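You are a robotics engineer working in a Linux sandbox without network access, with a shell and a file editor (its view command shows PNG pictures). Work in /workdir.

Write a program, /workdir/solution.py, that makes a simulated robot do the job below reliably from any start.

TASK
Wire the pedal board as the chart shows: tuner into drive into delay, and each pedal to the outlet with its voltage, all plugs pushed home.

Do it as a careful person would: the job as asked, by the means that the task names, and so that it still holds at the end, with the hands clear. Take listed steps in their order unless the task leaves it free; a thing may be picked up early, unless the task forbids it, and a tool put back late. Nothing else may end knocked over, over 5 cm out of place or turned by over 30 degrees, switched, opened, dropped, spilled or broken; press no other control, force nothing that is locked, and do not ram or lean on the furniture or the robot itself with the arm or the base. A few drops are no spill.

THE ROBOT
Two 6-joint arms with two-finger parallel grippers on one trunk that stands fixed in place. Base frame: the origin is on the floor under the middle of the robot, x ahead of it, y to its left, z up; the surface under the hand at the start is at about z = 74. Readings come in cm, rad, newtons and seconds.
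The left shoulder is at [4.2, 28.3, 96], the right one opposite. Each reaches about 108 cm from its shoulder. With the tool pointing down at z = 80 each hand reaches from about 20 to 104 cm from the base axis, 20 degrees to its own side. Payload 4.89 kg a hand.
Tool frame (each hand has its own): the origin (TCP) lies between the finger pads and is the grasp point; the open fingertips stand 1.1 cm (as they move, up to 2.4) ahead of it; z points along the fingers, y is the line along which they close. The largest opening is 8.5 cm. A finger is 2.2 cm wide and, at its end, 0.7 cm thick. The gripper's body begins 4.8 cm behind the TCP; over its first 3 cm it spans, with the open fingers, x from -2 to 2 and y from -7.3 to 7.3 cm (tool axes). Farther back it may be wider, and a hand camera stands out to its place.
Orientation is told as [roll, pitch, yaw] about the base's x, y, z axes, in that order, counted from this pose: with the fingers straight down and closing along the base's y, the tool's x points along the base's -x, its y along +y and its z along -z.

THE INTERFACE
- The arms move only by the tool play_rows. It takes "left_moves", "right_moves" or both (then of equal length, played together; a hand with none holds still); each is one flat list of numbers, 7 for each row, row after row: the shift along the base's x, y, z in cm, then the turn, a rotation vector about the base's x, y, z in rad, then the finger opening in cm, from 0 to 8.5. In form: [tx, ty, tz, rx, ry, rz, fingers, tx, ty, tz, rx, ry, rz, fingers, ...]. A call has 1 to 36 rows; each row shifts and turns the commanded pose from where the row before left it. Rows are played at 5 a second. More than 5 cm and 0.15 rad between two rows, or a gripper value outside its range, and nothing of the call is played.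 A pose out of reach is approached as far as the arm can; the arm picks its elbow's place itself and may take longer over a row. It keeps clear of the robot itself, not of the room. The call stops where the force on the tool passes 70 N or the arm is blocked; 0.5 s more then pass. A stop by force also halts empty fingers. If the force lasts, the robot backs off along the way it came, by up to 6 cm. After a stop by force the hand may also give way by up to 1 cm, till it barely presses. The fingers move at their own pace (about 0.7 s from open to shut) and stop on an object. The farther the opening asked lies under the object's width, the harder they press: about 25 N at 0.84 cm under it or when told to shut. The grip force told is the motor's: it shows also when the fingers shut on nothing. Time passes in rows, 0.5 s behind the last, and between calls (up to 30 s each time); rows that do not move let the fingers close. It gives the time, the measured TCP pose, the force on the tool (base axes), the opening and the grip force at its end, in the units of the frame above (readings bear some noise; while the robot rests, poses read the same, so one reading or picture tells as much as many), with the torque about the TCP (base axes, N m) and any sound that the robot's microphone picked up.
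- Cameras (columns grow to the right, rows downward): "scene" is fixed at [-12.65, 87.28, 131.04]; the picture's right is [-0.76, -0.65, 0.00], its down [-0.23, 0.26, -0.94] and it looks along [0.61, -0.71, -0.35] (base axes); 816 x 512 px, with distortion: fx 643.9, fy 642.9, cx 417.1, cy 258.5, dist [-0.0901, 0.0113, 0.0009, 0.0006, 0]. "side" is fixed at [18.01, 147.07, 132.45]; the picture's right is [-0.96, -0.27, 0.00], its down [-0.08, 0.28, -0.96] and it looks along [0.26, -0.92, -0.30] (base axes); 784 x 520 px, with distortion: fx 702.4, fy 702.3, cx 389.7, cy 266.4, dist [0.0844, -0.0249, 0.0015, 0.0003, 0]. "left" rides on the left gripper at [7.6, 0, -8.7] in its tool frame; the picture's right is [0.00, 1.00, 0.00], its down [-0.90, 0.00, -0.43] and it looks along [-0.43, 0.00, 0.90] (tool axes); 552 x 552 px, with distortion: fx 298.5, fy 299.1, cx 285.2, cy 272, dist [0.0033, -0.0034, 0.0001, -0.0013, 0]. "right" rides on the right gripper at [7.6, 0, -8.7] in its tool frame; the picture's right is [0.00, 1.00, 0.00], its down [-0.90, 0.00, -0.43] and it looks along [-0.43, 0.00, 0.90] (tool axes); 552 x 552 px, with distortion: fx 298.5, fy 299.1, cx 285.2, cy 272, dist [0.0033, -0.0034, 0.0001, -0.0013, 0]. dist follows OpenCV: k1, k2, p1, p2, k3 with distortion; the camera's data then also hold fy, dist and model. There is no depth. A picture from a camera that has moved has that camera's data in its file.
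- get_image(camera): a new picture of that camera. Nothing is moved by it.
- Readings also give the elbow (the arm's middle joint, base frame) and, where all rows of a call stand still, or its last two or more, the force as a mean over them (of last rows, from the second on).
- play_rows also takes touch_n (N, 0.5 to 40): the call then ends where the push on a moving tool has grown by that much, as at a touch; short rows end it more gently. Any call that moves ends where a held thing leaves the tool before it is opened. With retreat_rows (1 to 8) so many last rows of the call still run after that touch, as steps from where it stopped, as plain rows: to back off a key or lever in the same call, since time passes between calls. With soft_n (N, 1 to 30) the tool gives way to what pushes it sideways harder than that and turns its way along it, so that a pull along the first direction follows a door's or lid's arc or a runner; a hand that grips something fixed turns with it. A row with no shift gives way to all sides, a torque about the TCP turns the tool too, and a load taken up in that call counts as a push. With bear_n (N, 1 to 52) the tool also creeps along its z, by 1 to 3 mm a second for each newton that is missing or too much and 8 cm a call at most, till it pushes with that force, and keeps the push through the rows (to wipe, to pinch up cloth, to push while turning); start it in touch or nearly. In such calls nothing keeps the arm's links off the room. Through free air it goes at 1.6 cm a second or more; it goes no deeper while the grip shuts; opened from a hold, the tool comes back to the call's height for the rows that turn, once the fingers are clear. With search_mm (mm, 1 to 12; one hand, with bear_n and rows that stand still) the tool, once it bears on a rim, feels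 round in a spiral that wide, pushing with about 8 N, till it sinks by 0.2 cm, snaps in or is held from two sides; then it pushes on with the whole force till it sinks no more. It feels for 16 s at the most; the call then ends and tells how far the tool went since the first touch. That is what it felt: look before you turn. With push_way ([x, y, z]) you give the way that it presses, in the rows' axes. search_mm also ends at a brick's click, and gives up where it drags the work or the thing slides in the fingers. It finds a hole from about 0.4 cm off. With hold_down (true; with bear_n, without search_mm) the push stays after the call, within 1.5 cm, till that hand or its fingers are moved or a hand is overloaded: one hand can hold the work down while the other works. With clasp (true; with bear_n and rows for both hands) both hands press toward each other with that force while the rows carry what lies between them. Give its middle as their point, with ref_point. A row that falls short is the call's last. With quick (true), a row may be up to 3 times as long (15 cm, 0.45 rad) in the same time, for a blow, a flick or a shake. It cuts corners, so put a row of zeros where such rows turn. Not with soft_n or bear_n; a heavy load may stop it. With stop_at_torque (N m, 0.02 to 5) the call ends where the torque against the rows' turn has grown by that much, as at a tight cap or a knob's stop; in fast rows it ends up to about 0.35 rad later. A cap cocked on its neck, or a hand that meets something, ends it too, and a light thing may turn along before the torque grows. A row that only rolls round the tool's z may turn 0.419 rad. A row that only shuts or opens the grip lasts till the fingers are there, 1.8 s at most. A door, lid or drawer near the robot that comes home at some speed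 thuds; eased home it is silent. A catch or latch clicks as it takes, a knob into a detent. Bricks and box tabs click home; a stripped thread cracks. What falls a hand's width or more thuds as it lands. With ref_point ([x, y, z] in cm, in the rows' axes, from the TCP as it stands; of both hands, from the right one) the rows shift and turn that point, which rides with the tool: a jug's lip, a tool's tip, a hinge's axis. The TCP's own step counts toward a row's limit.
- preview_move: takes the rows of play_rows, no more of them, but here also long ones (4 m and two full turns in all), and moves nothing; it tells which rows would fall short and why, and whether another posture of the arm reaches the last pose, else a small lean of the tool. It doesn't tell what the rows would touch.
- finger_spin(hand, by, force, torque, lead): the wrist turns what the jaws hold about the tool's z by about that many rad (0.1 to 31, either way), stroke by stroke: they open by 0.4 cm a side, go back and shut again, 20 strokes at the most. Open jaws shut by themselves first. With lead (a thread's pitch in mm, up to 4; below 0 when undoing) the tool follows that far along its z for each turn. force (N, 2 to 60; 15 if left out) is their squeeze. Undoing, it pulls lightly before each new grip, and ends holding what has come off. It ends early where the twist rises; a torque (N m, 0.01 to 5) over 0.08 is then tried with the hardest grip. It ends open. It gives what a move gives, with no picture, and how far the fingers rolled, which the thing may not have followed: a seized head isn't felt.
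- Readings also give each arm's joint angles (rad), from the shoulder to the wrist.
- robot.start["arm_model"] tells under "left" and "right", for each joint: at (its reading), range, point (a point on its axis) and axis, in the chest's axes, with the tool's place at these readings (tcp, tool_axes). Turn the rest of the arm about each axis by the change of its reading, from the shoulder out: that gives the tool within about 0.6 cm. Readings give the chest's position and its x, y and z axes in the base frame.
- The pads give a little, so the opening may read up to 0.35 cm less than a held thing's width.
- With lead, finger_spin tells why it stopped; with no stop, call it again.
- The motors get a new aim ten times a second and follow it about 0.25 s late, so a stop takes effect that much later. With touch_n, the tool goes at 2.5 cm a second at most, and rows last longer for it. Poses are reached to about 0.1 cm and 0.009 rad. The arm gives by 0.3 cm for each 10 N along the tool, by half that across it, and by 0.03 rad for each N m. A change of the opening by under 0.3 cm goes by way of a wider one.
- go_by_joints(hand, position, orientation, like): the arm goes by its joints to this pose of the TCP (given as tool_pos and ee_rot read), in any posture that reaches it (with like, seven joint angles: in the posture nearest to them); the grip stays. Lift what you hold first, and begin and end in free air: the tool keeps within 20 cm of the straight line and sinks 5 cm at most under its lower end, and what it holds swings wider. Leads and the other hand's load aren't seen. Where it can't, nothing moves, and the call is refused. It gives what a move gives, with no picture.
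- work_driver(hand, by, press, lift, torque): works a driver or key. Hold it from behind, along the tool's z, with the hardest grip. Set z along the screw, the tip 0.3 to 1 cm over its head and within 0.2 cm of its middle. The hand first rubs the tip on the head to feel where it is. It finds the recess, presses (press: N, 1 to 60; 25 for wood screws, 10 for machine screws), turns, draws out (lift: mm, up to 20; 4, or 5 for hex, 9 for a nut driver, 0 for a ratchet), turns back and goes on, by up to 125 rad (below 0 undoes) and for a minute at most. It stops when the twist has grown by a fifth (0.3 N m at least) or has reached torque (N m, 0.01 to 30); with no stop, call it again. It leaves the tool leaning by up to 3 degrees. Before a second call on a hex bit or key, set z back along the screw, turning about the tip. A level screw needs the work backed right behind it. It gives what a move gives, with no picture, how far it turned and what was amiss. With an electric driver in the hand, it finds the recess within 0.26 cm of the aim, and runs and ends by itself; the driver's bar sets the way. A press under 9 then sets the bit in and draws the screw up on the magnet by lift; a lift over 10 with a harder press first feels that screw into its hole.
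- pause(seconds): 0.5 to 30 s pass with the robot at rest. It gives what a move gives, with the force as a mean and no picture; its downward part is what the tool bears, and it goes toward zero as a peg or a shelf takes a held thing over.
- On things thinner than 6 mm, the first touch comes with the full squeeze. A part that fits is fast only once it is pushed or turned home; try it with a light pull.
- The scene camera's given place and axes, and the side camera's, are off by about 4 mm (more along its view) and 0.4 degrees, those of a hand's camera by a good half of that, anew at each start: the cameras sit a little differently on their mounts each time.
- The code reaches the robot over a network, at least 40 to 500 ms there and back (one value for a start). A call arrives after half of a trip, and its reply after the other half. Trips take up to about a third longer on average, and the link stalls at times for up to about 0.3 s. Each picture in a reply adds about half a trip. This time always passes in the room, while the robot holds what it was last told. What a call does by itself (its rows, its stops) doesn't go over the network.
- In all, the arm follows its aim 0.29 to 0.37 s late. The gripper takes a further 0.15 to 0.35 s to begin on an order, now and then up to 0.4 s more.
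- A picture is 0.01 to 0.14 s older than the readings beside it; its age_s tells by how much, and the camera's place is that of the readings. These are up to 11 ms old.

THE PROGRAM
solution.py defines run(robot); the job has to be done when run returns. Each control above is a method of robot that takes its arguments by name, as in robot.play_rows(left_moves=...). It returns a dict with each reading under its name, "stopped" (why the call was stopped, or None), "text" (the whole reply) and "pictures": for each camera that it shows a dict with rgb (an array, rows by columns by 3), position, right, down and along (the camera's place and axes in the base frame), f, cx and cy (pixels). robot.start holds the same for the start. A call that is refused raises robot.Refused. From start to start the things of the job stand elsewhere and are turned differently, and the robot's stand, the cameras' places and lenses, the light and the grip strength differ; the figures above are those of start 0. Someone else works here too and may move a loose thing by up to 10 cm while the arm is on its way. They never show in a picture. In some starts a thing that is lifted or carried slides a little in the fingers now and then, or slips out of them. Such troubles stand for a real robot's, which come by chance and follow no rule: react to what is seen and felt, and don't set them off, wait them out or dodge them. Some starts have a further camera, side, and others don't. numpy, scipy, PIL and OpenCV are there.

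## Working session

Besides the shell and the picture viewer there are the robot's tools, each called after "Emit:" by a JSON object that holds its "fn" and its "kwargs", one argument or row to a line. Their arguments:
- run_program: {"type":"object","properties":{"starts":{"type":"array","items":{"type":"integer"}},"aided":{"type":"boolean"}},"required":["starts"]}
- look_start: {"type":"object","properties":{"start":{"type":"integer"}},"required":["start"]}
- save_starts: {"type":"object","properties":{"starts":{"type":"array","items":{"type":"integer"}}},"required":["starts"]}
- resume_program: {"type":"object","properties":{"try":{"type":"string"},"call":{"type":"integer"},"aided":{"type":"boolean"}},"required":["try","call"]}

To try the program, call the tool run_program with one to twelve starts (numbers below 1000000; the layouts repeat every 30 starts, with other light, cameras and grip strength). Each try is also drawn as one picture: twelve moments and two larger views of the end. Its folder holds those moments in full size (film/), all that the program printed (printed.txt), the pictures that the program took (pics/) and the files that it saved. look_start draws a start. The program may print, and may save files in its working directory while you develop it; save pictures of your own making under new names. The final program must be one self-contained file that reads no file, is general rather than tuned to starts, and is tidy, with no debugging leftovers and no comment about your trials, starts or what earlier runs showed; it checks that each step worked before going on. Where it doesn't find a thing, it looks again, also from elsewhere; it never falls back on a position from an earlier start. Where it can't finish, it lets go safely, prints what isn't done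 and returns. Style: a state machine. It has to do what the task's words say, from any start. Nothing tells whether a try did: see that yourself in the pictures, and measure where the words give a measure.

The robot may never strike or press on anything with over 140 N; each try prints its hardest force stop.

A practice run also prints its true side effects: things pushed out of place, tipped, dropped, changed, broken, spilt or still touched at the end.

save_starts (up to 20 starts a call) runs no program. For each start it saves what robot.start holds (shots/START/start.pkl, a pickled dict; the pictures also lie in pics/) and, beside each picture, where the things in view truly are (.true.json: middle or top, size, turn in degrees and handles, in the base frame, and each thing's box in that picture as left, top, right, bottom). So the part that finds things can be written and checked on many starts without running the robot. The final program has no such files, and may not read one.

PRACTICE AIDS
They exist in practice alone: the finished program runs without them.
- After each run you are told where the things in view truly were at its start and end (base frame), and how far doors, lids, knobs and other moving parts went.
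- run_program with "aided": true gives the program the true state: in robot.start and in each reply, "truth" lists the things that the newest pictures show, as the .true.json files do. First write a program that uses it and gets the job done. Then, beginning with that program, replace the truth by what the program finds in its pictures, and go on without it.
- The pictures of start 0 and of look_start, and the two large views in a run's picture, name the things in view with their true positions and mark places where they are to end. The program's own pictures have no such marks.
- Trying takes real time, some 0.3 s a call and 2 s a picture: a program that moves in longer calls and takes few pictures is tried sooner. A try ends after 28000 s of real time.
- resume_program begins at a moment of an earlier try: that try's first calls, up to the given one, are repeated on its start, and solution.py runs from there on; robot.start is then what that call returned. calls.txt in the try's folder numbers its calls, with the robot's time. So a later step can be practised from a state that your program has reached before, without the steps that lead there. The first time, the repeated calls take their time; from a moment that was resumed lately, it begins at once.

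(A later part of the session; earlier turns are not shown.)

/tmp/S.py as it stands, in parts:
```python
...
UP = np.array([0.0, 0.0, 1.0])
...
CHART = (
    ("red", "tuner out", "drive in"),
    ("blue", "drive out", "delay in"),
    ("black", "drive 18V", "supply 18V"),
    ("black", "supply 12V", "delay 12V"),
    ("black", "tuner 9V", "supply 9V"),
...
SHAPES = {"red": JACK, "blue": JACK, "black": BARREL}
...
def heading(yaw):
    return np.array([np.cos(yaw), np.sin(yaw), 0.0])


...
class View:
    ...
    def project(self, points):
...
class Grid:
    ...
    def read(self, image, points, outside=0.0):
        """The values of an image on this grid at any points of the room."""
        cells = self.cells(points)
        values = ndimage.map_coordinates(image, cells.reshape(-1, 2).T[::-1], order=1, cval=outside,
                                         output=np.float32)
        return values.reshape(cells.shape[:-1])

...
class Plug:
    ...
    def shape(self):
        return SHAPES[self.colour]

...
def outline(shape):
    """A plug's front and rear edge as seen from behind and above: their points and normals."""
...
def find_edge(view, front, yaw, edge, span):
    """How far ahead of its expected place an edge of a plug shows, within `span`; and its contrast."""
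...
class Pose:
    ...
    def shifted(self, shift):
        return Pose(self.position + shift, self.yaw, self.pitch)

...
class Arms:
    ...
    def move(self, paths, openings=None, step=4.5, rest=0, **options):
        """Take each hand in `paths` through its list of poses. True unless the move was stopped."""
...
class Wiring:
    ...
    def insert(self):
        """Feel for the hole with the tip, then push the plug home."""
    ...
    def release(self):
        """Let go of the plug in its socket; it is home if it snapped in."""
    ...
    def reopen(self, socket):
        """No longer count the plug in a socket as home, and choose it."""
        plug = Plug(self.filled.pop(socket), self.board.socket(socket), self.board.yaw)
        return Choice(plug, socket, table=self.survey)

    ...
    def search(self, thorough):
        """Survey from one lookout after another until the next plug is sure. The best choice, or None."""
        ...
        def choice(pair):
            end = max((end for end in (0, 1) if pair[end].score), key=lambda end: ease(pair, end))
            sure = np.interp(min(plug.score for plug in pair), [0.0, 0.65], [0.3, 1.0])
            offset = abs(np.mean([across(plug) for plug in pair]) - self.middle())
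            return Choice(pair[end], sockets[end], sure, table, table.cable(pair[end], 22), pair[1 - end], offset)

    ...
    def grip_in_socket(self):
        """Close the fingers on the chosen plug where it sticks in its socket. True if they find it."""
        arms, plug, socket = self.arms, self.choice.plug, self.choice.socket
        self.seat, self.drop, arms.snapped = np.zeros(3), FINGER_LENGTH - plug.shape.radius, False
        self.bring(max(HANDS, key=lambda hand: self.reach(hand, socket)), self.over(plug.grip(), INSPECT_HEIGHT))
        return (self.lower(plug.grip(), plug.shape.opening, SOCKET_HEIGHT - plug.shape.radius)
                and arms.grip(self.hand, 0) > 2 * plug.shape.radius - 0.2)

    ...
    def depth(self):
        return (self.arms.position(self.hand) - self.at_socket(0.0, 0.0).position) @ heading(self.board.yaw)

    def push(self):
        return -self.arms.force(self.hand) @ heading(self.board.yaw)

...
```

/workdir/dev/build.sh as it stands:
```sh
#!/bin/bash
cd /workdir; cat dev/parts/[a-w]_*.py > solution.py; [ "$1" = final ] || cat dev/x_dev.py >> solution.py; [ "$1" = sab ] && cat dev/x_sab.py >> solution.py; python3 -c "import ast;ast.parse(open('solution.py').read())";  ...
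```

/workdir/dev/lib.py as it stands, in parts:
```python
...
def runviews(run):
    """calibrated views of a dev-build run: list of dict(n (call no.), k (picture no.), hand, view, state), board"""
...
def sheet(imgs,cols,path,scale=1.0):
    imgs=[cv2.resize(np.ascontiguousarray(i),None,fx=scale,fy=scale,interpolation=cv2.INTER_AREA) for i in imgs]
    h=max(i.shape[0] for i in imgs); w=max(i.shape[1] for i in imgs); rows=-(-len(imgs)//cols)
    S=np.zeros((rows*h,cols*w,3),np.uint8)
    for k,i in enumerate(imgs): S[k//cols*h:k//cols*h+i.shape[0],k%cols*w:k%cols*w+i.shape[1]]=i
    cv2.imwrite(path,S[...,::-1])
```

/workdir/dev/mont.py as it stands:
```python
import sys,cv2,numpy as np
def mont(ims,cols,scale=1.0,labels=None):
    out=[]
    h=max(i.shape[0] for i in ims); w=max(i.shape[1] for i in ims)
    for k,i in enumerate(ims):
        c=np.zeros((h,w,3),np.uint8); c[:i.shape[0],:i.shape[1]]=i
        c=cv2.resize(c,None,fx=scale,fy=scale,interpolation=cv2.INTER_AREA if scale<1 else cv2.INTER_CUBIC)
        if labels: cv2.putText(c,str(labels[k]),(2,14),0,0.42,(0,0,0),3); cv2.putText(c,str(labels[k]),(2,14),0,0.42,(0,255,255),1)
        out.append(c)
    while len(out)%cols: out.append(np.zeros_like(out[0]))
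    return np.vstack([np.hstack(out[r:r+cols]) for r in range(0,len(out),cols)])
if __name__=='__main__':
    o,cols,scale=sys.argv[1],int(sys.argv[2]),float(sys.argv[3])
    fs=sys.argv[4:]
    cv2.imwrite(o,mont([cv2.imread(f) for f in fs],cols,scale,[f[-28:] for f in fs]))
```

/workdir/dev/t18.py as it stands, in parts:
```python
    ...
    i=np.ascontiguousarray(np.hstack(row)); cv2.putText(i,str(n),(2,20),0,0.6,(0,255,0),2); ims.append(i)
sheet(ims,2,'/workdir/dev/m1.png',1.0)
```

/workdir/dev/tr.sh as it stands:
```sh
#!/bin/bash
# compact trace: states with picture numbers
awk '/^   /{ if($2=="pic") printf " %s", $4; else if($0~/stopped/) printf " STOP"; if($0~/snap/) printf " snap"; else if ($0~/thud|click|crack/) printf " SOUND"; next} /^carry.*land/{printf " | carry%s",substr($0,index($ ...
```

```bash
cd /workdir; cat > dev/e3.py <<'E'
def experiment(W,robot):
    A=W.arms
    for s in ('tuner out','tuner 9V','delay in','delay 12V'):
        W.lead=next(l for l in CHART if s in l); W.choice=W.reopen(s)
        print(s,W.grip_in_socket())
        h=W.hand; out=[]; A.popped=False
        for k in range(22):
            A.move({h:[A.aims[h].shifted(-0.07*heading(W.board.yaw))]},rest=2)
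            out.append(f"{W.depth()-W.choice.plug.shape.pin:.2f}:{-W.push():.1f}{robot.log[-1].get('heard','') or ''}")
            if A.popped and k>12: break
        print(' '.join(out)); out=[]; A.snapped=False
        for k in range(26):
            A.move({h:[A.aims[h].shifted(0.1*heading(W.board.yaw))]},rest=2)
            out.append(f"{W.depth()-W.choice.plug.shape.pin:.2f}:{W.push():.1f}{robot.log[-1].get('heard','') or ''}")
            if W.push()>22: break
        print(' '.join(out))
        W.release()
    return None
E
grep -n "^check\|^finish" -A1 runs/017_start55/trace.txt | head; python3 dev/resume.py 017_start100 45 >/dev/null; tail -3 runs/017_start55/calls.txt; dev/tr.sh 017_start55 | tail -3
```

```text
271:check t=573.5 
272-   190 l [56.41, 46.1, 102.16] 0.00 F[1.0, -0.3, -0.2] w1.94 | r [75.49, -12.96, 86.15] -0.00 F[-0.6, -0.1, -0.2] w8.51  
--
280:finish t=585.8 
281-   198 l [56.48, 45.92, 101.81] 0.00 F[0.3, 0.3, 0.0] w8.47 | r [56.49, -42.06, 102.08] -0.00 F[0.1, -0.6, -0.8] w8.51  
196 585.8 s play_rows
197 586.0 s get_image
198 589.5 s play_rows
choose t=459.2  #38 | inspect  tuner 9V black [69.7 29. ] yaw -0.15 sc 0.97 sure 1.0 #39 | grasp | lay_out | carry land [67.5 32. ] #40 | insert seat [-0.16 -0.03  0.01] drop 1.86 snap | release | ## supply 9V: home
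choose t=539.5  #41 | inspect  tuner 9V black [63.5 29.9] yaw 1.13 sc 1.03 sure 4.8 #42 | grasp | carry #43 | insert seat [-0.18 -0.07  0.  ] drop 1.85 snap | release | ## tuner 9V: home
choose t=573.5  | check t=573.5  #44 #45 #46 #47 | finish t=585.8  | ## All ten plugs are home.
```

```bash
cd /workdir; python3 dev/resume.py 017_start55 198 dev/e3.py
```

```text
1592 solution.py
['tuner out', 'drive in', 'drive out', 'delay in', 'drive 18V', 'supply 18V', 'supply 12V', 'delay 12V', 'supply 9V', 'tuner 9V'] left {'left': 8.5, 'right': 8.5}
```

Emit:
{"fn": "resume_program", "kwargs": {
  "try": "017_start55",
  "call": 198
}}

```text
start 55: the program ran to its end; ended at 885 s after 199 calls; force stops 0; side effects: none; picture: runs/018_start55/film.png
truly, at the start (base frame, cm): red patch lead middle [48.1, 6.0, 74.3]; jack plug middle [59.6, 11.5, 74.7], turned -86.0 degrees; jack plug middle [60.3, 2.0, 74.7], turned -86.0 degrees; blue patch lead middle [53.9, -16.9, 74.4]; jack plug middle [63.4, -8.5, 74.7], turned -71.0 degrees; jack plug middle [66.7, -17.5, 74.7], turned -70.0 degrees; power lead middle [56.7, 26.6, 74.2]; power plug middle [68.2, 29.4, 74.6], turned -100.0 degrees; power plug middle [66.5, 19.9, 74.6], turned -100.0 degrees; power lead middle [59.9, -7.2, 74.2]; power plug middle [68.1, 1.4, 74.6], turned -67.0 degrees; power plug middle [71.8, -7.4, 74.6], turned -67.0 degrees; power lead middle [57.7, -34.6, 74.2]; power plug middle [68.0, -28.6, 74.6], turned -84.0 degrees; power plug middle [69.0, -38.2, 74.6], turned -84.0 degrees
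truly, at the end (base frame, cm): red patch lead middle [64.0, 14.9, 75.7]; jack plug middle [75.7, 18.0, 77.4], turned -90.0 degrees; jack plug middle [75.7, 11.8, 77.4], turned -90.0 degrees; blue patch lead middle [64.9, -3.8, 75.7]; jack plug middle [75.7, 5.8, 77.4], turned -89.0 degrees; jack plug middle [75.7, -13.8, 77.4], turned -90.0 degrees; power lead middle [65.5, 10.6, 76.5]; power plug middle [75.1, -1.0, 77.4], turned -90.0 degrees; power plug middle [75.1, 21.0, 77.4], turned 90.0 degrees; power lead middle [63.8, 1.7, 74.7]; power plug middle [74.6, 8.8, 77.2], turned -89.0 degrees; power plug middle [74.0, -6.6, 74.6], turned -100.0 degrees; power lead middle [62.3, -13.0, 75.0]; power plug middle [75.1, -4.0, 77.4], turned -90.0 degrees; power plug middle [64.3, -30.1, 74.6], turned -159.0 degrees; wiring chart middle [102.6, 4.9, 87.3], turned -91.0 degrees
tuner out True
-0.05:0.0 -0.06:2.5 -0.04:2.7 -0.05:7.5 -0.06:9.0 -0.09:10.0 -0.10:10.1 -0.23:9.9 -0.33:9.9 -0.34:10.2 -0.44:9.8 -0.52:9.7 -0.61:10.1 -0.61:10.0 -0.71:9.9 -0.83:10.0 -0.87:10.0 -1.00:10.0 -1.00:10.0 -1.00:9.8 -1.37:3.3 -1.46:3.4
-1.46:-0.3 -1.43:2.8 -1.43:3.5 -1.41:3.1 -1.25:6.1 -1.24:6.3 -1.18:7.7 -1.08:10.1 -1.03:12.9 -1.02:13.5 -0.77:10.1 -0.67:10.1 -0.59:10.1 -0.48:10.0 -0.35:10.1 -0.35:10.1 -0.22:10.2 -0.08:9.8 0.01:10.4 0.01:13.2 0.02:15.8 0.04:19.3 0.07:21.3 0.14:22.3
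tuner 9V True
-0.15:-0.6 -0.16:2.3 -0.16:2.5 -0.17:6.5 -0.17:6.7 -0.27:7.2 -0.28:6.8 -0.39:7.1 -0.40:6.8 -0.48:7.3 -0.69:4.2 -0.69:3.2 -0.89:1.8 -1.01:0.4pop
-0.91:2.1 -0.87:2.7 -0.83:4.2 -0.78:3.8 -0.70:5.4 -0.62:7.5 -0.54:8.6 -0.53:9.2 -0.35:6.9 -0.24:6.8snap -0.20:6.9 -0.15:8.9 -0.14:14.0 -0.14:14.8 -0.11:21.0 -0.10:22.9
delay in True
0.14:-0.2 0.14:3.8 0.14:4.1 0.14:7.7 0.09:9.4 0.09:9.1 0.01:9.9 -0.04:10.0 -0.15:9.9 -0.20:10.2 -0.28:9.7 -0.33:10.0 -0.33:10.2 -0.51:9.8 -0.55:9.7 -0.67:10.2 -0.83:9.2 -0.83:8.5 -1.07:7.5 -1.22:3.3 -1.22:3.6 -1.26:2.9
-1.27:-0.7 -1.26:2.9 -1.26:3.1 -1.12:4.5 -1.08:5.9 -1.01:7.9 -0.96:9.6 -0.92:11.4 -0.85:13.0 -0.63:10.1 -0.51:10.0 -0.51:10.1 -0.38:10.1 -0.25:10.1 -0.16:10.1 -0.05:10.0 -0.02:10.0 -0.01:10.3 0.15:11.6 0.15:14.2 0.17:17.9 0.19:19.9 0.19:21.8 0.22:22.0 0.32:22.1
delay 12V False
-0.06:0.0 -0.17:0.1 -0.24:0.0 -0.30:0.2 -0.36:-0.1 -0.38:0.2 -0.38:-0.1 -0.57:0.2 -0.60:0.1 -0.60:0.2 -0.69:-0.1 -0.80:0.1 -0.88:-0.2 -0.93:0.0 -1.07:0.1 -1.07:0.1 -1.16:0.1 -1.25:0.3 -1.29:-0.1 -1.38:0.1 -1.43:-0.0 -1.52:0.0
-1.46:0.0 -1.31:-0.3 -1.31:0.1 -1.19:0.0 -1.03:-0.2 -0.87:-0.3 -0.87:0.2 -0.76:-0.1 -0.60:0.1 -0.57:-0.2 -0.48:-0.2 -0.31:-0.1 -0.25:-0.0 -0.14:0.2 -0.03:-0.0 0.05:0.1 0.20:-0.2 0.32:-0.6 0.46:-0.1 0.52:0.1 0.52:0.4 0.53:7.3 0.53:10.2 0.53:12.0 0.53:15.0 0.53:18.4
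885.2 {}
```

```bash
cd /workdir; cat dev/lib.py | head -60; cat > dev/t24.py <<'E'
import glob,re,sys,numpy as np
rows=[]
for f in sorted(glob.glob('/workdir/runs/0[01][0-9]_*/trace.txt')):
    r=f.split('/')[-2]
    if int(r[:3])<8: continue
    L=open(f).read().split('\n')
    for i,l in enumerate(L):
        if l.startswith('insert') and 'seat [0. 0. 0.]' not in l:
            j=i+1
            while j<len(L) and L[j].startswith('   '): j+=1
            body=L[i+1:j]
            if not body: continue
            seat=np.array(re.search(r'seat \[(.*?)\]',l).group(1).split(),float)
            F=[re.search(r'F\[(.*?)\]',b).group(1) for b in body]
            rows.append((np.abs(seat[1]),r,' '.join(l.split()[2:5]),seat,len(body),F[1],body[-1].split(']')[0].split('[')[1], 'snap' in ''.join(body)))
for x in sorted(rows,key=lambda x:x[0]): print(*x[1:])
print(len(rows))
E
python3 dev/t24.py
```

```text
import sys,glob,os,pickle,numpy as np,cv2
sys.path.insert(0,'/workdir/dev')
from mont import mont
src=''.join(open(f).read() for f in sorted(glob.glob('/workdir/dev/parts/[a-w]_*.py')))
open('/tmp/S.py','w').write(src); sys.path.insert(0,'/tmp')
from S import *
def tplugs(truth):
    out=[];lead=None;k=-1
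    for t in truth:
        if 'lead' in t['name']: lead=t;k+=1
        elif 'plug' in t['name']:
            col='black' if 'power' in t['name'] else (lead['name'].split()[0] if lead else '?')
            if col not in SHAPES or (col=='black')!=('power' in t['name']): col='red' if 'jack' in t['name'] else 'black'
            c=np.array(t['centre']); yaw=np.radians(t['yaw']+90); sh=SHAPES[col]; half=(sh.pin-sh.tail)/2
            if lead and 'corners' in lead:
                ends=np.array(lead['corners'])[[0,-1]]
                d=lambda y: np.min(np.linalg.norm(ends[:,:2]-(c-half*heading(y))[:2],axis=1))
                if d(yaw+np.pi)<d(yaw): yaw=wrap(yaw+np.pi)
            out.append(dict(lead=k,col=col,c=c,front=c+(half-sh.pin)*heading(yaw),yaw=wrap(yaw),tilt=t['tilt']))
    return out
def logviews(run):
    """list of dict(n,hand,view,reading,truth)"""
    L=pickle.load(open(f'/workdir/runs/{run}/log.pkl','rb')); out=[];last=None;m={}
    for i,e in enumerate(L):
        if 'camera' not in e: last=e; continue
        h=e['camera']; p=e['pictures'][h]; tool=np.array(last[h+'_tool_pos'])
        m.setdefault(h,View.given_mount(p,tool))
        out.append(dict(n=i+1,hand=h,view=View(p,tool,m[h]),reading=last,truth=e.get('truth')))
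    return out,m
def calibrated(run):
    f=f'/tmp/cal_{run}.pkl'
    V,m=logviews(run)
    if os.path.exists(f): mid,yaw,m2=pickle.load(open(f,'rb')); b=Board(mid,yaw)
    else:
        b=spot_board([v['view'] for v in V[:2]]); b=match_sockets(V[2]['view'],b)
        b,m2,good=calibrate([(v['hand'],v['view']) for v in V[2:10]],b,m)
        pickle.dump((b.middle,b.yaw,m2),open(f,'wb'))
    for v in V: v['view']=v['view'].remounted(m2[v['hand']])
    return V,b
def runviews(run):
    """calibrated views of a dev-build run: list of dict(n (call no.), k (picture no.), hand, view, state), board"""
    L=pickle.load(open(f'/workdir/runs/{run}/log.pkl','rb')); mid,yaw,m=pickle.load(open(f'/workdir/runs/{run}/cal.pkl','rb'))
    out=[];last=None
    for i,e in enumerate(L):
        if 'camera' not in e: last=e; continue
        h=e['camera']; p=dict(e['pictures'][h]); p['rgb']=cv2.imdecode(p['png'],1)
        out.append(dict(n=i+1,k=len(out)+1,hand=h,view=View(p,np.array(last[h+'_tool_pos']),m[h]),state=e['state'],reading=last))
    return out,Board(mid,yaw)
def sheet(imgs,cols,path,scale=1.0):
    imgs=[cv2.resize(np.ascontiguousarray(i),None,fx=scale,fy=scale,interpolation=cv2.INTER_AREA) for i in imgs]
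    h=max(i.shape[0] for i in imgs); w=max(i.shape[1] for i in imgs); rows=-(-len(imgs)//cols)
    S=np.zeros((rows*h,cols*w,3),np.uint8)
    for k,i in enumerate(imgs): S[k//cols*h:k//cols*h+i.shape[0],k%cols*w:k%cols*w+i.shape[1]]=i
    cv2.imwrite(path,S[...,::-1])
008_start49 tuner 9V black [-0.16 -0.02  0.01] 3 -3.65, 0.08, -1.54 80.2, 15.97, 79.36 True
009_start30 supply 12V black [-0.16 -0.02  0.01] 3 -3.93, 2.61, -0.27 70.15, -14.02, 79.22 True
009_start30 drive 18V black [-0.19 -0.03  0.01] 2 -3.62, -1.0, 0.34 69.48, -1.21, 79.24 False
017_start100 supply 18V black [-0.16  0.03  0.03] 3 -4.25, -1.29, -1.24 70.08, -7.0, 79.13 True
017_start55 supply 9V black [-0.16 -0.03  0.01] 3 -3.27, 0.71, 1.12 75.14, -1.0, 79.26 True
008_start33 supply 12V black [-0.16 -0.04  0.01] 3 -3.64, -0.92, 0.58 70.15, -4.0, 79.33 True
008_start46 supply 12V black [-0.16 -0.04  0.01] 3 -3.9, 2.19, -0.75 70.22, -4.01, 79.3 True
008_start46 supply 9V black [-0.16 -0.04  0.01] 3 -3.49, 1.94, 0.31 70.12, -1.04, 79.33 True
009_start44 supply 18V black [-0.16 -0.04  0.01] 3 -3.12, -0.49, 0.1 80.13, -7.02, 79.45 True
011_start62 delay 12V black [-0.16 -0.04  0.01] 3 -3.22, -1.18, 0.47 75.15, -16.78, 79.28 True
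011_start77 delay in blue [-0.18 -0.04  0.02] 3 -0.24, -0.22, -0.12 84.93, -13.81, 79.36 True
017_start100 tuner out red [-0.16 -0.04  0.01] 3 -0.5, 1.42, 0.6 69.87, 17.95, 79.22 True
017_start26 tuner 9V black [-0.16 -0.04  0.01] 3 -2.78, -0.69, -0.91 75.18, 20.99, 79.39 True
008_start40 tuner out red [-0.16  0.05  0.05] 7 -9.37, -0.57, 1.68 69.88, 17.95, 79.21 True
008_start46 drive out blue [-0.09  0.05  0.04] 3 -7.61, 0.2, 1.39 69.8, 5.78, 79.15 True
009_start36 drive out blue [-0.15 -0.05  0.01] 2 -0.35, -0.94, 0.47 67.25, -4.17, 79.12 False
011_start62 supply 18V black [-0.18 -0.05  0.01] 3 -2.14, -2.45, -1.15 75.17, -7.0, 79.36 True
011_start68 supply 9V black [-0.18 -0.05  0.01] 3 -3.48, 0.75, -1.88 65.23, -1.03, 79.28 True
011_start74 tuner 9V black [-0.16 -0.05  0.01] 3 -4.2, 1.5, 1.84 80.16, 20.98, 79.25 True
008_start33 delay in blue [-0.2  -0.06  0.02] 3 -0.17, 0.46, 0.45 69.95, -13.83, 79.32 True
008_start41 delay in blue [0.07 0.06 0.01] 3 -1.08, 0.31, 1.79 74.6, -13.78, 79.24 True
008_start43 supply 18V black [-0.16 -0.06  0.  ] 3 -2.74, 1.34, -0.31 85.11, -7.02, 79.29 True
009_start34 supply 12V black [-0.16 -0.06  0.  ] 3 -4.35, -3.75, 0.17 85.17, -3.96, 79.45 True
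009_start36 tuner 9V black [-0.2  -0.06  0.01] 3 -2.51, 0.0, -1.31 70.24, 10.98, 79.25 True
010_start35 drive 18V black [-0.2  -0.06  0.01] 3 -3.44, -2.09, -1.91 75.19, 8.77, 79.47 True
010_start35 supply 12V black [-0.2  -0.06  0.01] 3 -2.69, 1.78, 1.72 75.24, -4.02, 79.3 True
011_start78 supply 18V black [-0.16 -0.06  0.  ] 3 -3.55, 0.69, -0.85 80.14, -12.0, 79.4 True
013_start21 drive 18V black [-0.21 -0.06  0.01] 3 -4.18, -0.58, -0.51 80.25, 3.81, 79.26 True
017_start52 tuner 9V black [-0.2  -0.06  0.01] 3 -3.16, -3.15, 1.46 75.19, 20.97, 79.28 True
017_start53 drive out blue [-0.07  0.06  0.04] 3 -0.74, -1.11, 2.21 79.71, -4.19, 79.12 True
017_start58 delay 12V black [-0.21 -0.06  0.01] 3 -3.79, 1.57, 1.38 75.17, -16.78, 79.27 True
008_start38 delay in blue [-0.18 -0.07  0.01] 3 -0.85, -1.08, 0.39 64.94, -13.81, 79.1 True
008_start40 delay in blue [-0.09  0.07  0.05] 3 -7.85, -0.83, 2.28 69.94, -13.83, 79.05 True
008_start41 supply 9V black [-0.23 -0.07  0.01] 3 -2.72, -3.08, -1.87 75.25, -0.99, 79.22 True
009_start30 drive out blue [0.09 0.07 0.01] 3 -0.51, 1.21, 1.3 69.54, -4.22, 79.1 True
010_start32 delay 12V black [-0.23 -0.07  0.01] 3 -3.81, 0.82, 1.62 75.22, -16.8, 79.24 True
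011_start65 supply 12V black [-0.18 -0.07  0.  ] 3 -3.24, -0.35, -0.26 75.19, -4.02, 79.26 True
011_start70 supply 9V black [-0.14 -0.07 -0.  ] 3 -2.88, 0.41, -1.55 70.13, -1.03, 79.23 True
011_start72 drive in red [-0.18 -0.07  0.01] 3 -0.62, -0.32, 0.61 74.93, 6.8, 79.16 True
013_start23 supply 12V black [-0.18 -0.07  0.  ] 3 -2.84, -3.71, -0.92 80.2, -13.98, 79.36 True
017_start55 tuner 9V black [-0.18 -0.07  0.  ] 3 -2.33, -0.15, 0.0 75.18, 20.97, 79.3 True
010_start48 drive 18V black [-0.25 -0.08  0.01] 2 -3.25, -1.1, -0.81 79.58, 3.79, 79.38 False
011_start66 supply 9V black [-0.2  -0.08  0.  ] 3 -2.18, 1.72, -3.16 70.2, -11.02, 79.34 True
010_start32 tuner out red [0.16 0.09 0.01] 2 0.01, -0.06, 2.3 71.98, 18.0, 79.04 False
010_start32 supply 12V black [-0.23 -0.09  0.  ] 3 -2.95, 1.08, 0.12 75.23, -4.02, 79.38 True
008_start45 delay 12V black [-0.25 -0.1   0.01] 3 -3.37, -0.38, -1.28 65.25, -16.81, 79.3 True
011_start68 tuner out red [-0.29 -0.11  0.01] 3 -2.44, 0.04, -3.52 65.11, 17.97, 79.39 True
011_start77 supply 9V black [0.02 0.12 0.03] 3 -3.94, -1.09, 1.62 84.8, -1.01, 79.18 True
008_start41 drive 18V black [0.09 0.13 0.02] 3 -5.57, 1.48, 0.72 74.81, 8.75, 79.28 True
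011_start66 drive out blue [0.25 0.13 0.01] 3 -3.2, -1.53, 3.22 69.36, -4.16, 79.57 True
017_start100 tuner out red [-0.31 -0.13  0.01] 12 -14.3, 0.3, -4.05 70.41, 17.94, 78.82 False
011_start68 drive 18V black [0.06 0.16 0.04] 7 -14.05, -0.83, 3.63 64.72, 8.77, 79.31 True
013_start22 drive out blue [-0.09  0.16  0.09] 7 0.32, 0.0, 2.02 74.09, 5.76, 78.85 False
017_start51 supply 9V black [0.31 0.18 0.01] 3 -7.47, 1.39, 3.05 79.57, -6.04, 79.25 True
54
```

```bash
cd /workdir; cat > dev/t25.py <<'E'
import sys; sys.path.insert(0,'/workdir/dev')
from lib import *
import re
from multiprocessing import Pool
def one(r):
    try: V,b=runviews(r)
    except Exception as e: return []
    L=open(f'/workdir/runs/{r}/trace.txt').read().split('\n'); out=[]
    for i,l in enumerate(L):
        if l.startswith('insert') and ' pic ' in L[i-1]:
            k=int(re.search(r'#(\d+)',L[i-1]).group(1)); v=V[k-1]; col=re.search(r'(red|blue|black)',l).group(1); sh=SHAPES[col]
            drop=float(l.split('drop')[1]); pos=np.array(v['reading'][v['hand']+'_tool_pos'])
            front=pos-sh.grip*heading(b.yaw)-drop*UP
            e=[find_edge(v['view'],front,b.yaw,ed,(-1.5,1.5)) for ed in outline(sh)]
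            u,w=v['view'].project(front[None])[0] if hasattr(v['view'],'project') else (285,370)
            out.append((r,k,col,e,v['view'].rgb[250:450,235:335].copy()))
    return out
runs=[os.path.basename(p) for p in sorted(glob.glob('/workdir/runs/0[01][0-9]_*')) if int(os.path.basename(p)[:3])>=8 and os.path.exists(p+'/cal.pkl') and os.path.basename(p)[:3] not in('015','016','018')]
with Pool(6) as P: R=sum(P.map(one,runs),[])
pickle.dump(R,open('/tmp/held.pkl','wb'))
for kind in (('red','blue'),('black',)):
    E=np.array([np.ravel(x[3]) for x in R if x[2] in kind]); print(kind,len(E))
    for j,n in enumerate(('front shift','front contrast','rear shift','rear contrast')): print(' ',n,np.round(np.percentile(E[:,j],[0,1,5,25,50,75,95,99,100]),2))
odd=[x for x in R if max(abs(x[3][0][0]),abs(x[3][1][0]))>0.28 or min(x[3][0][1],x[3][1][1])<0.12]
ims=[]
for x in odd:
    print(x[:3],np.round(np.ravel(x[3]),2)); i=cv2.resize(x[4],None,fx=1.6,fy=1.6); cv2.putText(i,f"{x[0][-5:]} {x[1]}",(2,14),0,0.5,(0,255,0),1); cv2.putText(i,f"{x[3][0][0]:.2f} {x[3][1][0]:.2f}",(2,310),0,0.55,(0,255,0),2); ims.append(i)
sheet(ims,11,'/workdir/dev/m1.png')
E
python3 dev/t25.py
```

```text
('red', 'blue') 190
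  front shift [-0.36 -0.21 -0.14 -0.03  0.    0.06  0.18  0.47  0.96]
  front contrast [0.06 0.17 0.2  0.23 0.26 0.29 0.37 0.39 0.64]
  rear shift [-0.42 -0.28 -0.21 -0.11 -0.06  0.    0.06  0.13  0.33]
  rear contrast [0.23 0.24 0.3  0.36 0.44 0.51 0.58 0.61 0.65]
('black',) 283
  front shift [-0.33 -0.3  -0.24 -0.12 -0.06  0.    0.09  0.22  0.51]
  front contrast [0.85 0.88 0.92 1.   1.04 1.08 1.15 1.19 1.27]
  rear shift [-0.33 -0.3  -0.24 -0.15 -0.09 -0.03  0.06  0.12  0.42]
  rear contrast [0.51 0.53 0.59 0.73 0.83 0.91 1.01 1.08 1.09]
('008_start40', 26, 'blue') [ 0.3   0.39 -0.12  0.51]
('008_start41', 42, 'black') [-0.27  1.27 -0.3   0.96]
('008_start45', 41, 'black') [-0.33  1.15 -0.33  0.83]
('010_start32', 47, 'black') [-0.3   1.06 -0.3   0.64]
('010_start32', 50, 'black') [-0.3   1.07 -0.3   0.71]
('010_start48', 42, 'black') [-0.3   1.11 -0.33  0.71]
('011_start66', 23, 'blue') [0.45 0.28 0.33 0.45]
('011_start66', 45, 'black') [-0.27  1.18 -0.3   0.75]
('011_start68', 17, 'red') [-0.36  0.29 -0.39  0.4 ]
('011_start68', 32, 'black') [0.3  1.02 0.09 0.69]
('013_start22', 35, 'blue') [ 0.6   0.18 -0.12  0.46]
('017_start100', 17, 'red') [ 0.96  0.06 -0.42  0.27]
('017_start51', 46, 'black') [0.51 0.99 0.42 1.09]
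```

View /workdir/dev/m1.png

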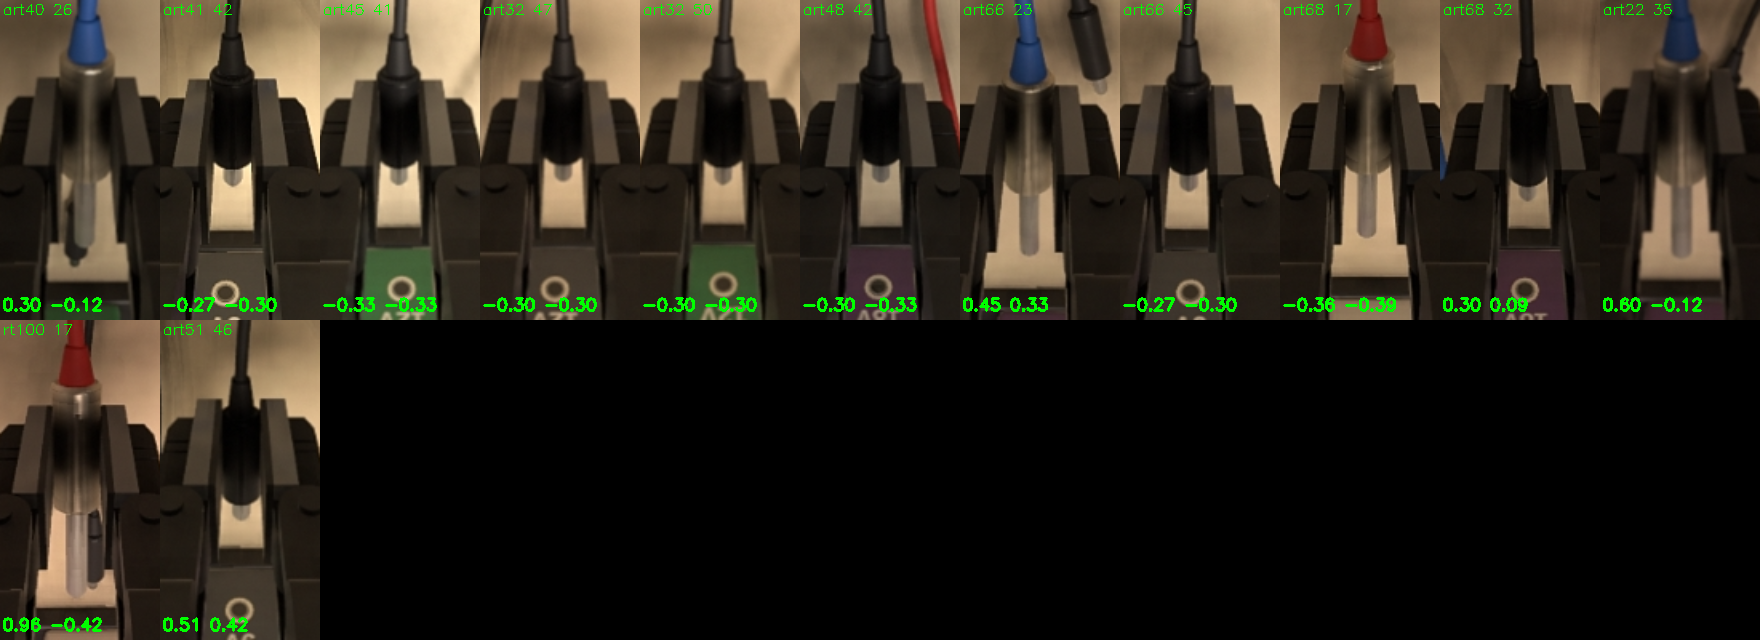

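```bash
cd /workdir; for r in runs/01[5-7]_*; do awk -v r=$r '/^pluck/{p=1;print r,$0;next} /^(set_down|put_back)/{if(p)print $1;next} /^[a-z]/{p=0} p' $r/trace.txt | cut -c1-190; done
```

```text
runs/017_start100 pluck t=182.0 delay in blue [53.6 -7.6] yaw -0.18 sc 0.99 sure 4.9
   100 r [51.78, -7.36, 83.0] -0.18 F[0.0, 0.22, -0.06] w2.15  
   101 r [51.77, -7.34, 76.77] -0.18 F[0.07, -0.03, 0.12] w2.21  
   102 r [51.77, -7.34, 76.78] -0.18 F[-0.3, -0.7, -0.7] w1.37  
set_down
   103 r [51.69, -7.26, 81.97] -0.18 F[0.2, -1.0, -0.2] w1.37  
   104 r [58.57, -14.8, 78.35] 0.00 F[-0.3, 0.2, 0.5] w1.37  
   105 r [58.53, -14.81, 76.8] 0.00 F[0.6, 0.6, 0.5] w1.37  stopped in row 4 (right hand): the force on the tool changed by as much as was asked; the commanded pose now lies on the row's lin
   106 r [58.54, -14.81, 76.8] 0.00 F[0.4, 0.3, 0.8] w2.56  
   107 r [58.53, -14.75, 84.01] 0.00 F[-0.2, -0.6, -0.5] w2.56  
runs/017_start26 pluck t=151.9 drive out blue [60.5  1.8] yaw 0.56 sc 0.92 sure 4.7
   71 l [58.79, 0.68, 83.02] 0.56 F[0.33, -0.18, -0.32] w2.07  
   72 l [58.89, 0.68, 76.77] 0.56 F[0.02, 0.08, 0.12] w2.07  
   73 l [58.88, 0.69, 76.78] 0.56 F[0.8, 0.9, 0.5] w1.4  
set_down
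   74 l [58.95, 0.67, 82.01] 0.56 F[0.6, -0.3, -0.2] w1.4  
   75 l [65.47, 7.74, 78.39] 0.00 F[-0.3, -0.2, 0.0] w1.4  
   76 l [65.46, 7.74, 76.79] 0.00 F[-0.1, 0.3, 5.8] w1.4  
   77 l [65.45, 7.74, 76.8] 0.00 F[0.18, -0.03, 0.41] w2.58  
   78 l [65.41, 7.73, 83.92] 0.00 F[0.0, 0.5, -0.4] w2.58  
runs/017_start51 pluck t=105.6 delay in blue [ 67.  -12.9] yaw 0.35 sc 0.94 sure 1.0
   56 r [65.25, -13.63, 82.84] 0.35 F[0.11, -0.22, -0.26] w2.16  
   57 r [65.28, -13.6, 76.95] 0.35 F[0.14, -0.03, -0.28] w2.16  
   58 r [65.38, -13.6, 76.9] 0.35 F[-0.8, 0.0, -0.5] w1.39  
set_down
   59 r [65.4, -13.47, 82.12] 0.35 F[0.0, 0.6, -0.5] w0.0  stopped in row 4 (right hand): the held thing left the tool; the commanded pose is now the measured one
put_back
   60 r [65.4, -13.47, 82.12] 0.35 F[0.3, -0.4, -0.2] w0.0  
   61 r [65.4, -13.48, 82.17] 0.35 F[0.4, 0.2, 0.6] w2.5  
   62 r [65.46, -13.57, 84.02] 0.35 F[0.1, 0.6, -0.2] w2.5  
runs/017_start51 pluck t=187.4 drive out blue [62.8 -2.7] yaw 0.98 sc 0.92 sure 4.9
   94 r [61.78, -3.96, 82.97] 0.98 F[-0.06, -0.02, -0.2] w2.12  
   95 r [61.56, -4.34, 76.71] 0.98 F[0.44, 0.09, 1.3] w2.12  
   96 r [61.5, -4.28, 76.71] 0.98 F[-2.5, 1.7, 2.6] w1.38  
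set_down
   97 r [61.8, -4.35, 81.9] 0.98 F[-0.3, 0.6, -0.6] w1.38  
   98 r [70.48, -4.34, 78.17] 0.01 F[0.1, -0.1, -0.6] w1.38  
   99 r [70.42, -4.27, 76.69] 0.01 F[-1.3, -0.9, 3.6] w1.38  
   100 r [70.42, -4.26, 76.52] 0.00 F[0.02, 0.01, 1.07] w2.57  
   101 r [70.36, -4.19, 83.81] 0.00 F[0.1, -0.1, 0.4] w2.57  
runs/017_start53 pluck t=83.6 tuner out red [67.9 13.6] yaw 0.60 sc 0.97 sure 4.8
   44 l [66.28, 12.47, 82.99] 0.61 F[0.06, 0.13, -0.07] w2.07  
   45 l [66.36, 12.56, 76.8] 0.61 F[0.04, 0.05, 0.21] w2.07  
   46 l [66.35, 12.57, 76.8] 0.61 F[-0.3, -0.1, 0.1] w1.42  
set_down
   47 l [66.26, 12.48, 81.95] 0.61 F[0.3, 0.0, -1.1] w1.42  
   48 l [68.49, 10.07, 78.46] -0.00 F[0.1, -0.6, -1.1] w1.42  
   49 l [68.48, 10.05, 76.81] -0.00 F[-1.7, 0.6, 6.0] w1.42  
   50 l [68.49, 10.05, 76.82] -0.00 F[0.13, -0.07, 0.0] w2.56  
   51 l [68.49, 10.08, 83.97] -0.00 F[-0.3, -0.5, 0.2] w2.56  
runs/017_start53 pluck t=148.6 delay in blue [ 67.1 -17.5] yaw 0.27 sc 0.97 sure 1.0
   71 r [65.15, -17.97, 83.11] 0.27 F[0.03, -0.06, -0.25] w2.18  
   72 r [65.19, -18.1, 76.74] 0.27 F[0.31, 0.16, -0.07] w2.18  
   73 r [65.18, -18.09, 76.73] 0.27 F[-0.4, 1.0, 0.8] w1.39  
set_down
   74 r [65.2, -18.24, 82.01] 0.27 F[0.4, 0.5, 0.3] w0.0  stopped in row 4 (right hand): the held thing left the tool; the commanded pose is now the measured one
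put_back
   75 r [65.19, -18.24, 82.0] 0.27 F[-0.14, -0.18, -0.15] w0.0  
   76 r [65.19, -18.24, 82.01] 0.27 F[-0.12, 0.02, 0.08] w2.49  
   77 r [65.22, -18.16, 83.97] 0.27 F[-0.2, 0.8, -0.2] w2.49  
runs/017_start53 pluck t=235.0 drive out blue [64.5 -7.6] yaw 0.88 sc 0.90 sure 4.8
   109 r [63.29, -8.98, 82.92] 0.88 F[0.18, 0.1, -0.47] w2.16  
   110 r [63.41, -9.02, 76.76] 0.88 F[-0.11, 0.15, 0.11] w2.16  
   111 r [63.41, -9.01, 76.77] 0.88 F[0.6, 0.3, 0.5] w1.39  
set_down
   112 r [63.37, -8.94, 81.97] 0.88 F[0.1, -0.2, 0.1] w1.39  
   113 r [69.38, -3.2, 78.33] -0.00 F[0.3, 0.3, -1.0] w1.4  
   114 r [69.48, -3.24, 76.75] -0.00 F[-0.4, 0.2, 5.2] w1.4  
   115 r [69.48, -3.24, 76.76] -0.00 F[0.01, -0.04, 0.38] w2.57  
   116 r [69.57, -3.27, 83.89] -0.00 F[-0.5, 0.4, 0.0] w2.57  
runs/017_start55 pluck t=76.7 drive in red [61.3  1.3] yaw -0.66 sc 1.01 sure 4.9
   41 l [59.79, 2.45, 83.06] -0.66 F[0.08, 0.15, -0.43] w2.12  
   42 l [59.8, 2.44, 76.79] -0.66 F[-0.18, 0.03, -0.28] w2.12  
   43 l [59.8, 2.44, 76.79] -0.66 F[0.9, -0.6, 0.0] w1.4  
set_down
   44 l [59.71, 2.54, 81.99] -0.66 F[0.0, -1.1, -0.3] w1.4  
   45 l [65.52, 11.72, 78.44] 0.00 F[-0.5, -0.2, -0.8] w1.4  
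   46 l [65.63, 11.77, 76.79] 0.00 F[0.3, 0.7, 0.9] w1.4  stopped in row 4 (left hand): the force on the tool changed by as much as was asked; the commanded pose now lies on the row's line, 
   47 l [65.63, 11.77, 76.8] 0.00 F[0.16, -0.08, 0.12] w2.54  
   48 l [65.6, 11.8, 84.03] 0.00 F[-0.2, 0.5, 0.9] w2.54  
runs/017_start58 pluck t=88.9 tuner out red [65.5 16.5] yaw 0.05 sc 1.00 sure 4.8
   41 l [63.55, 16.43, 82.91] 0.05 F[0.07, -0.11, -0.27] w2.15  
   42 l [63.62, 16.44, 76.72] 0.05 F[-0.31, 0.03, 1.03] w2.22  
   43 l [63.63, 16.45, 76.75] 0.04 F[0.4, 0.9, 1.5] w1.43  
set_down
   44 l [63.56, 16.45, 81.89] 0.04 F[-0.2, 1.0, -0.4] w1.43  
   45 l [66.43, 14.99, 78.26] 0.01 F[0.3, 0.5, -1.1] w1.43  
   46 l [66.47, 14.99, 76.7] -0.00 F[-0.5, 0.2, 5.9] w1.43  
   47 l [66.49, 14.98, 76.71] -0.00 F[-0.05, 0.14, -0.03] w2.51  
   48 l [66.33, 14.96, 83.85] 0.01 F[0.0, 0.0, 0.6] w2.51  
runs/017_start58 pluck t=198.7 delay in blue [ 61.4 -15.3] yaw -1.00 sc 1.00 sure 4.9
   83 r [60.54, -13.68, 82.85] -1.00 F[0.32, 0.37, -0.21] w2.12  
   84 r [60.44, -13.67, 76.63] -1.00 F[0.0, -0.02, 0.03] w2.12  
   85 r [60.44, -13.67, 76.64] -0.99 F[-0.1, 0.9, 0.5] w1.32  
set_down
   86 r [60.43, -13.67, 81.88] -0.99 F[-0.4, -0.8, 0.4] w1.32  
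   87 r [65.5, -13.89, 78.21] -0.00 F[0.0, -0.3, -0.1] w1.39  
   88 r [65.52, -13.88, 76.65] -0.00 F[-1.1, -0.4, 5.4] w1.32  
   89 r [65.53, -13.87, 76.66] -0.00 F[-0.01, -0.01, 0.34] w2.53  
   90 r [65.48, -13.83, 83.77] -0.00 F[-0.8, -0.9, -0.2] w2.53  
```

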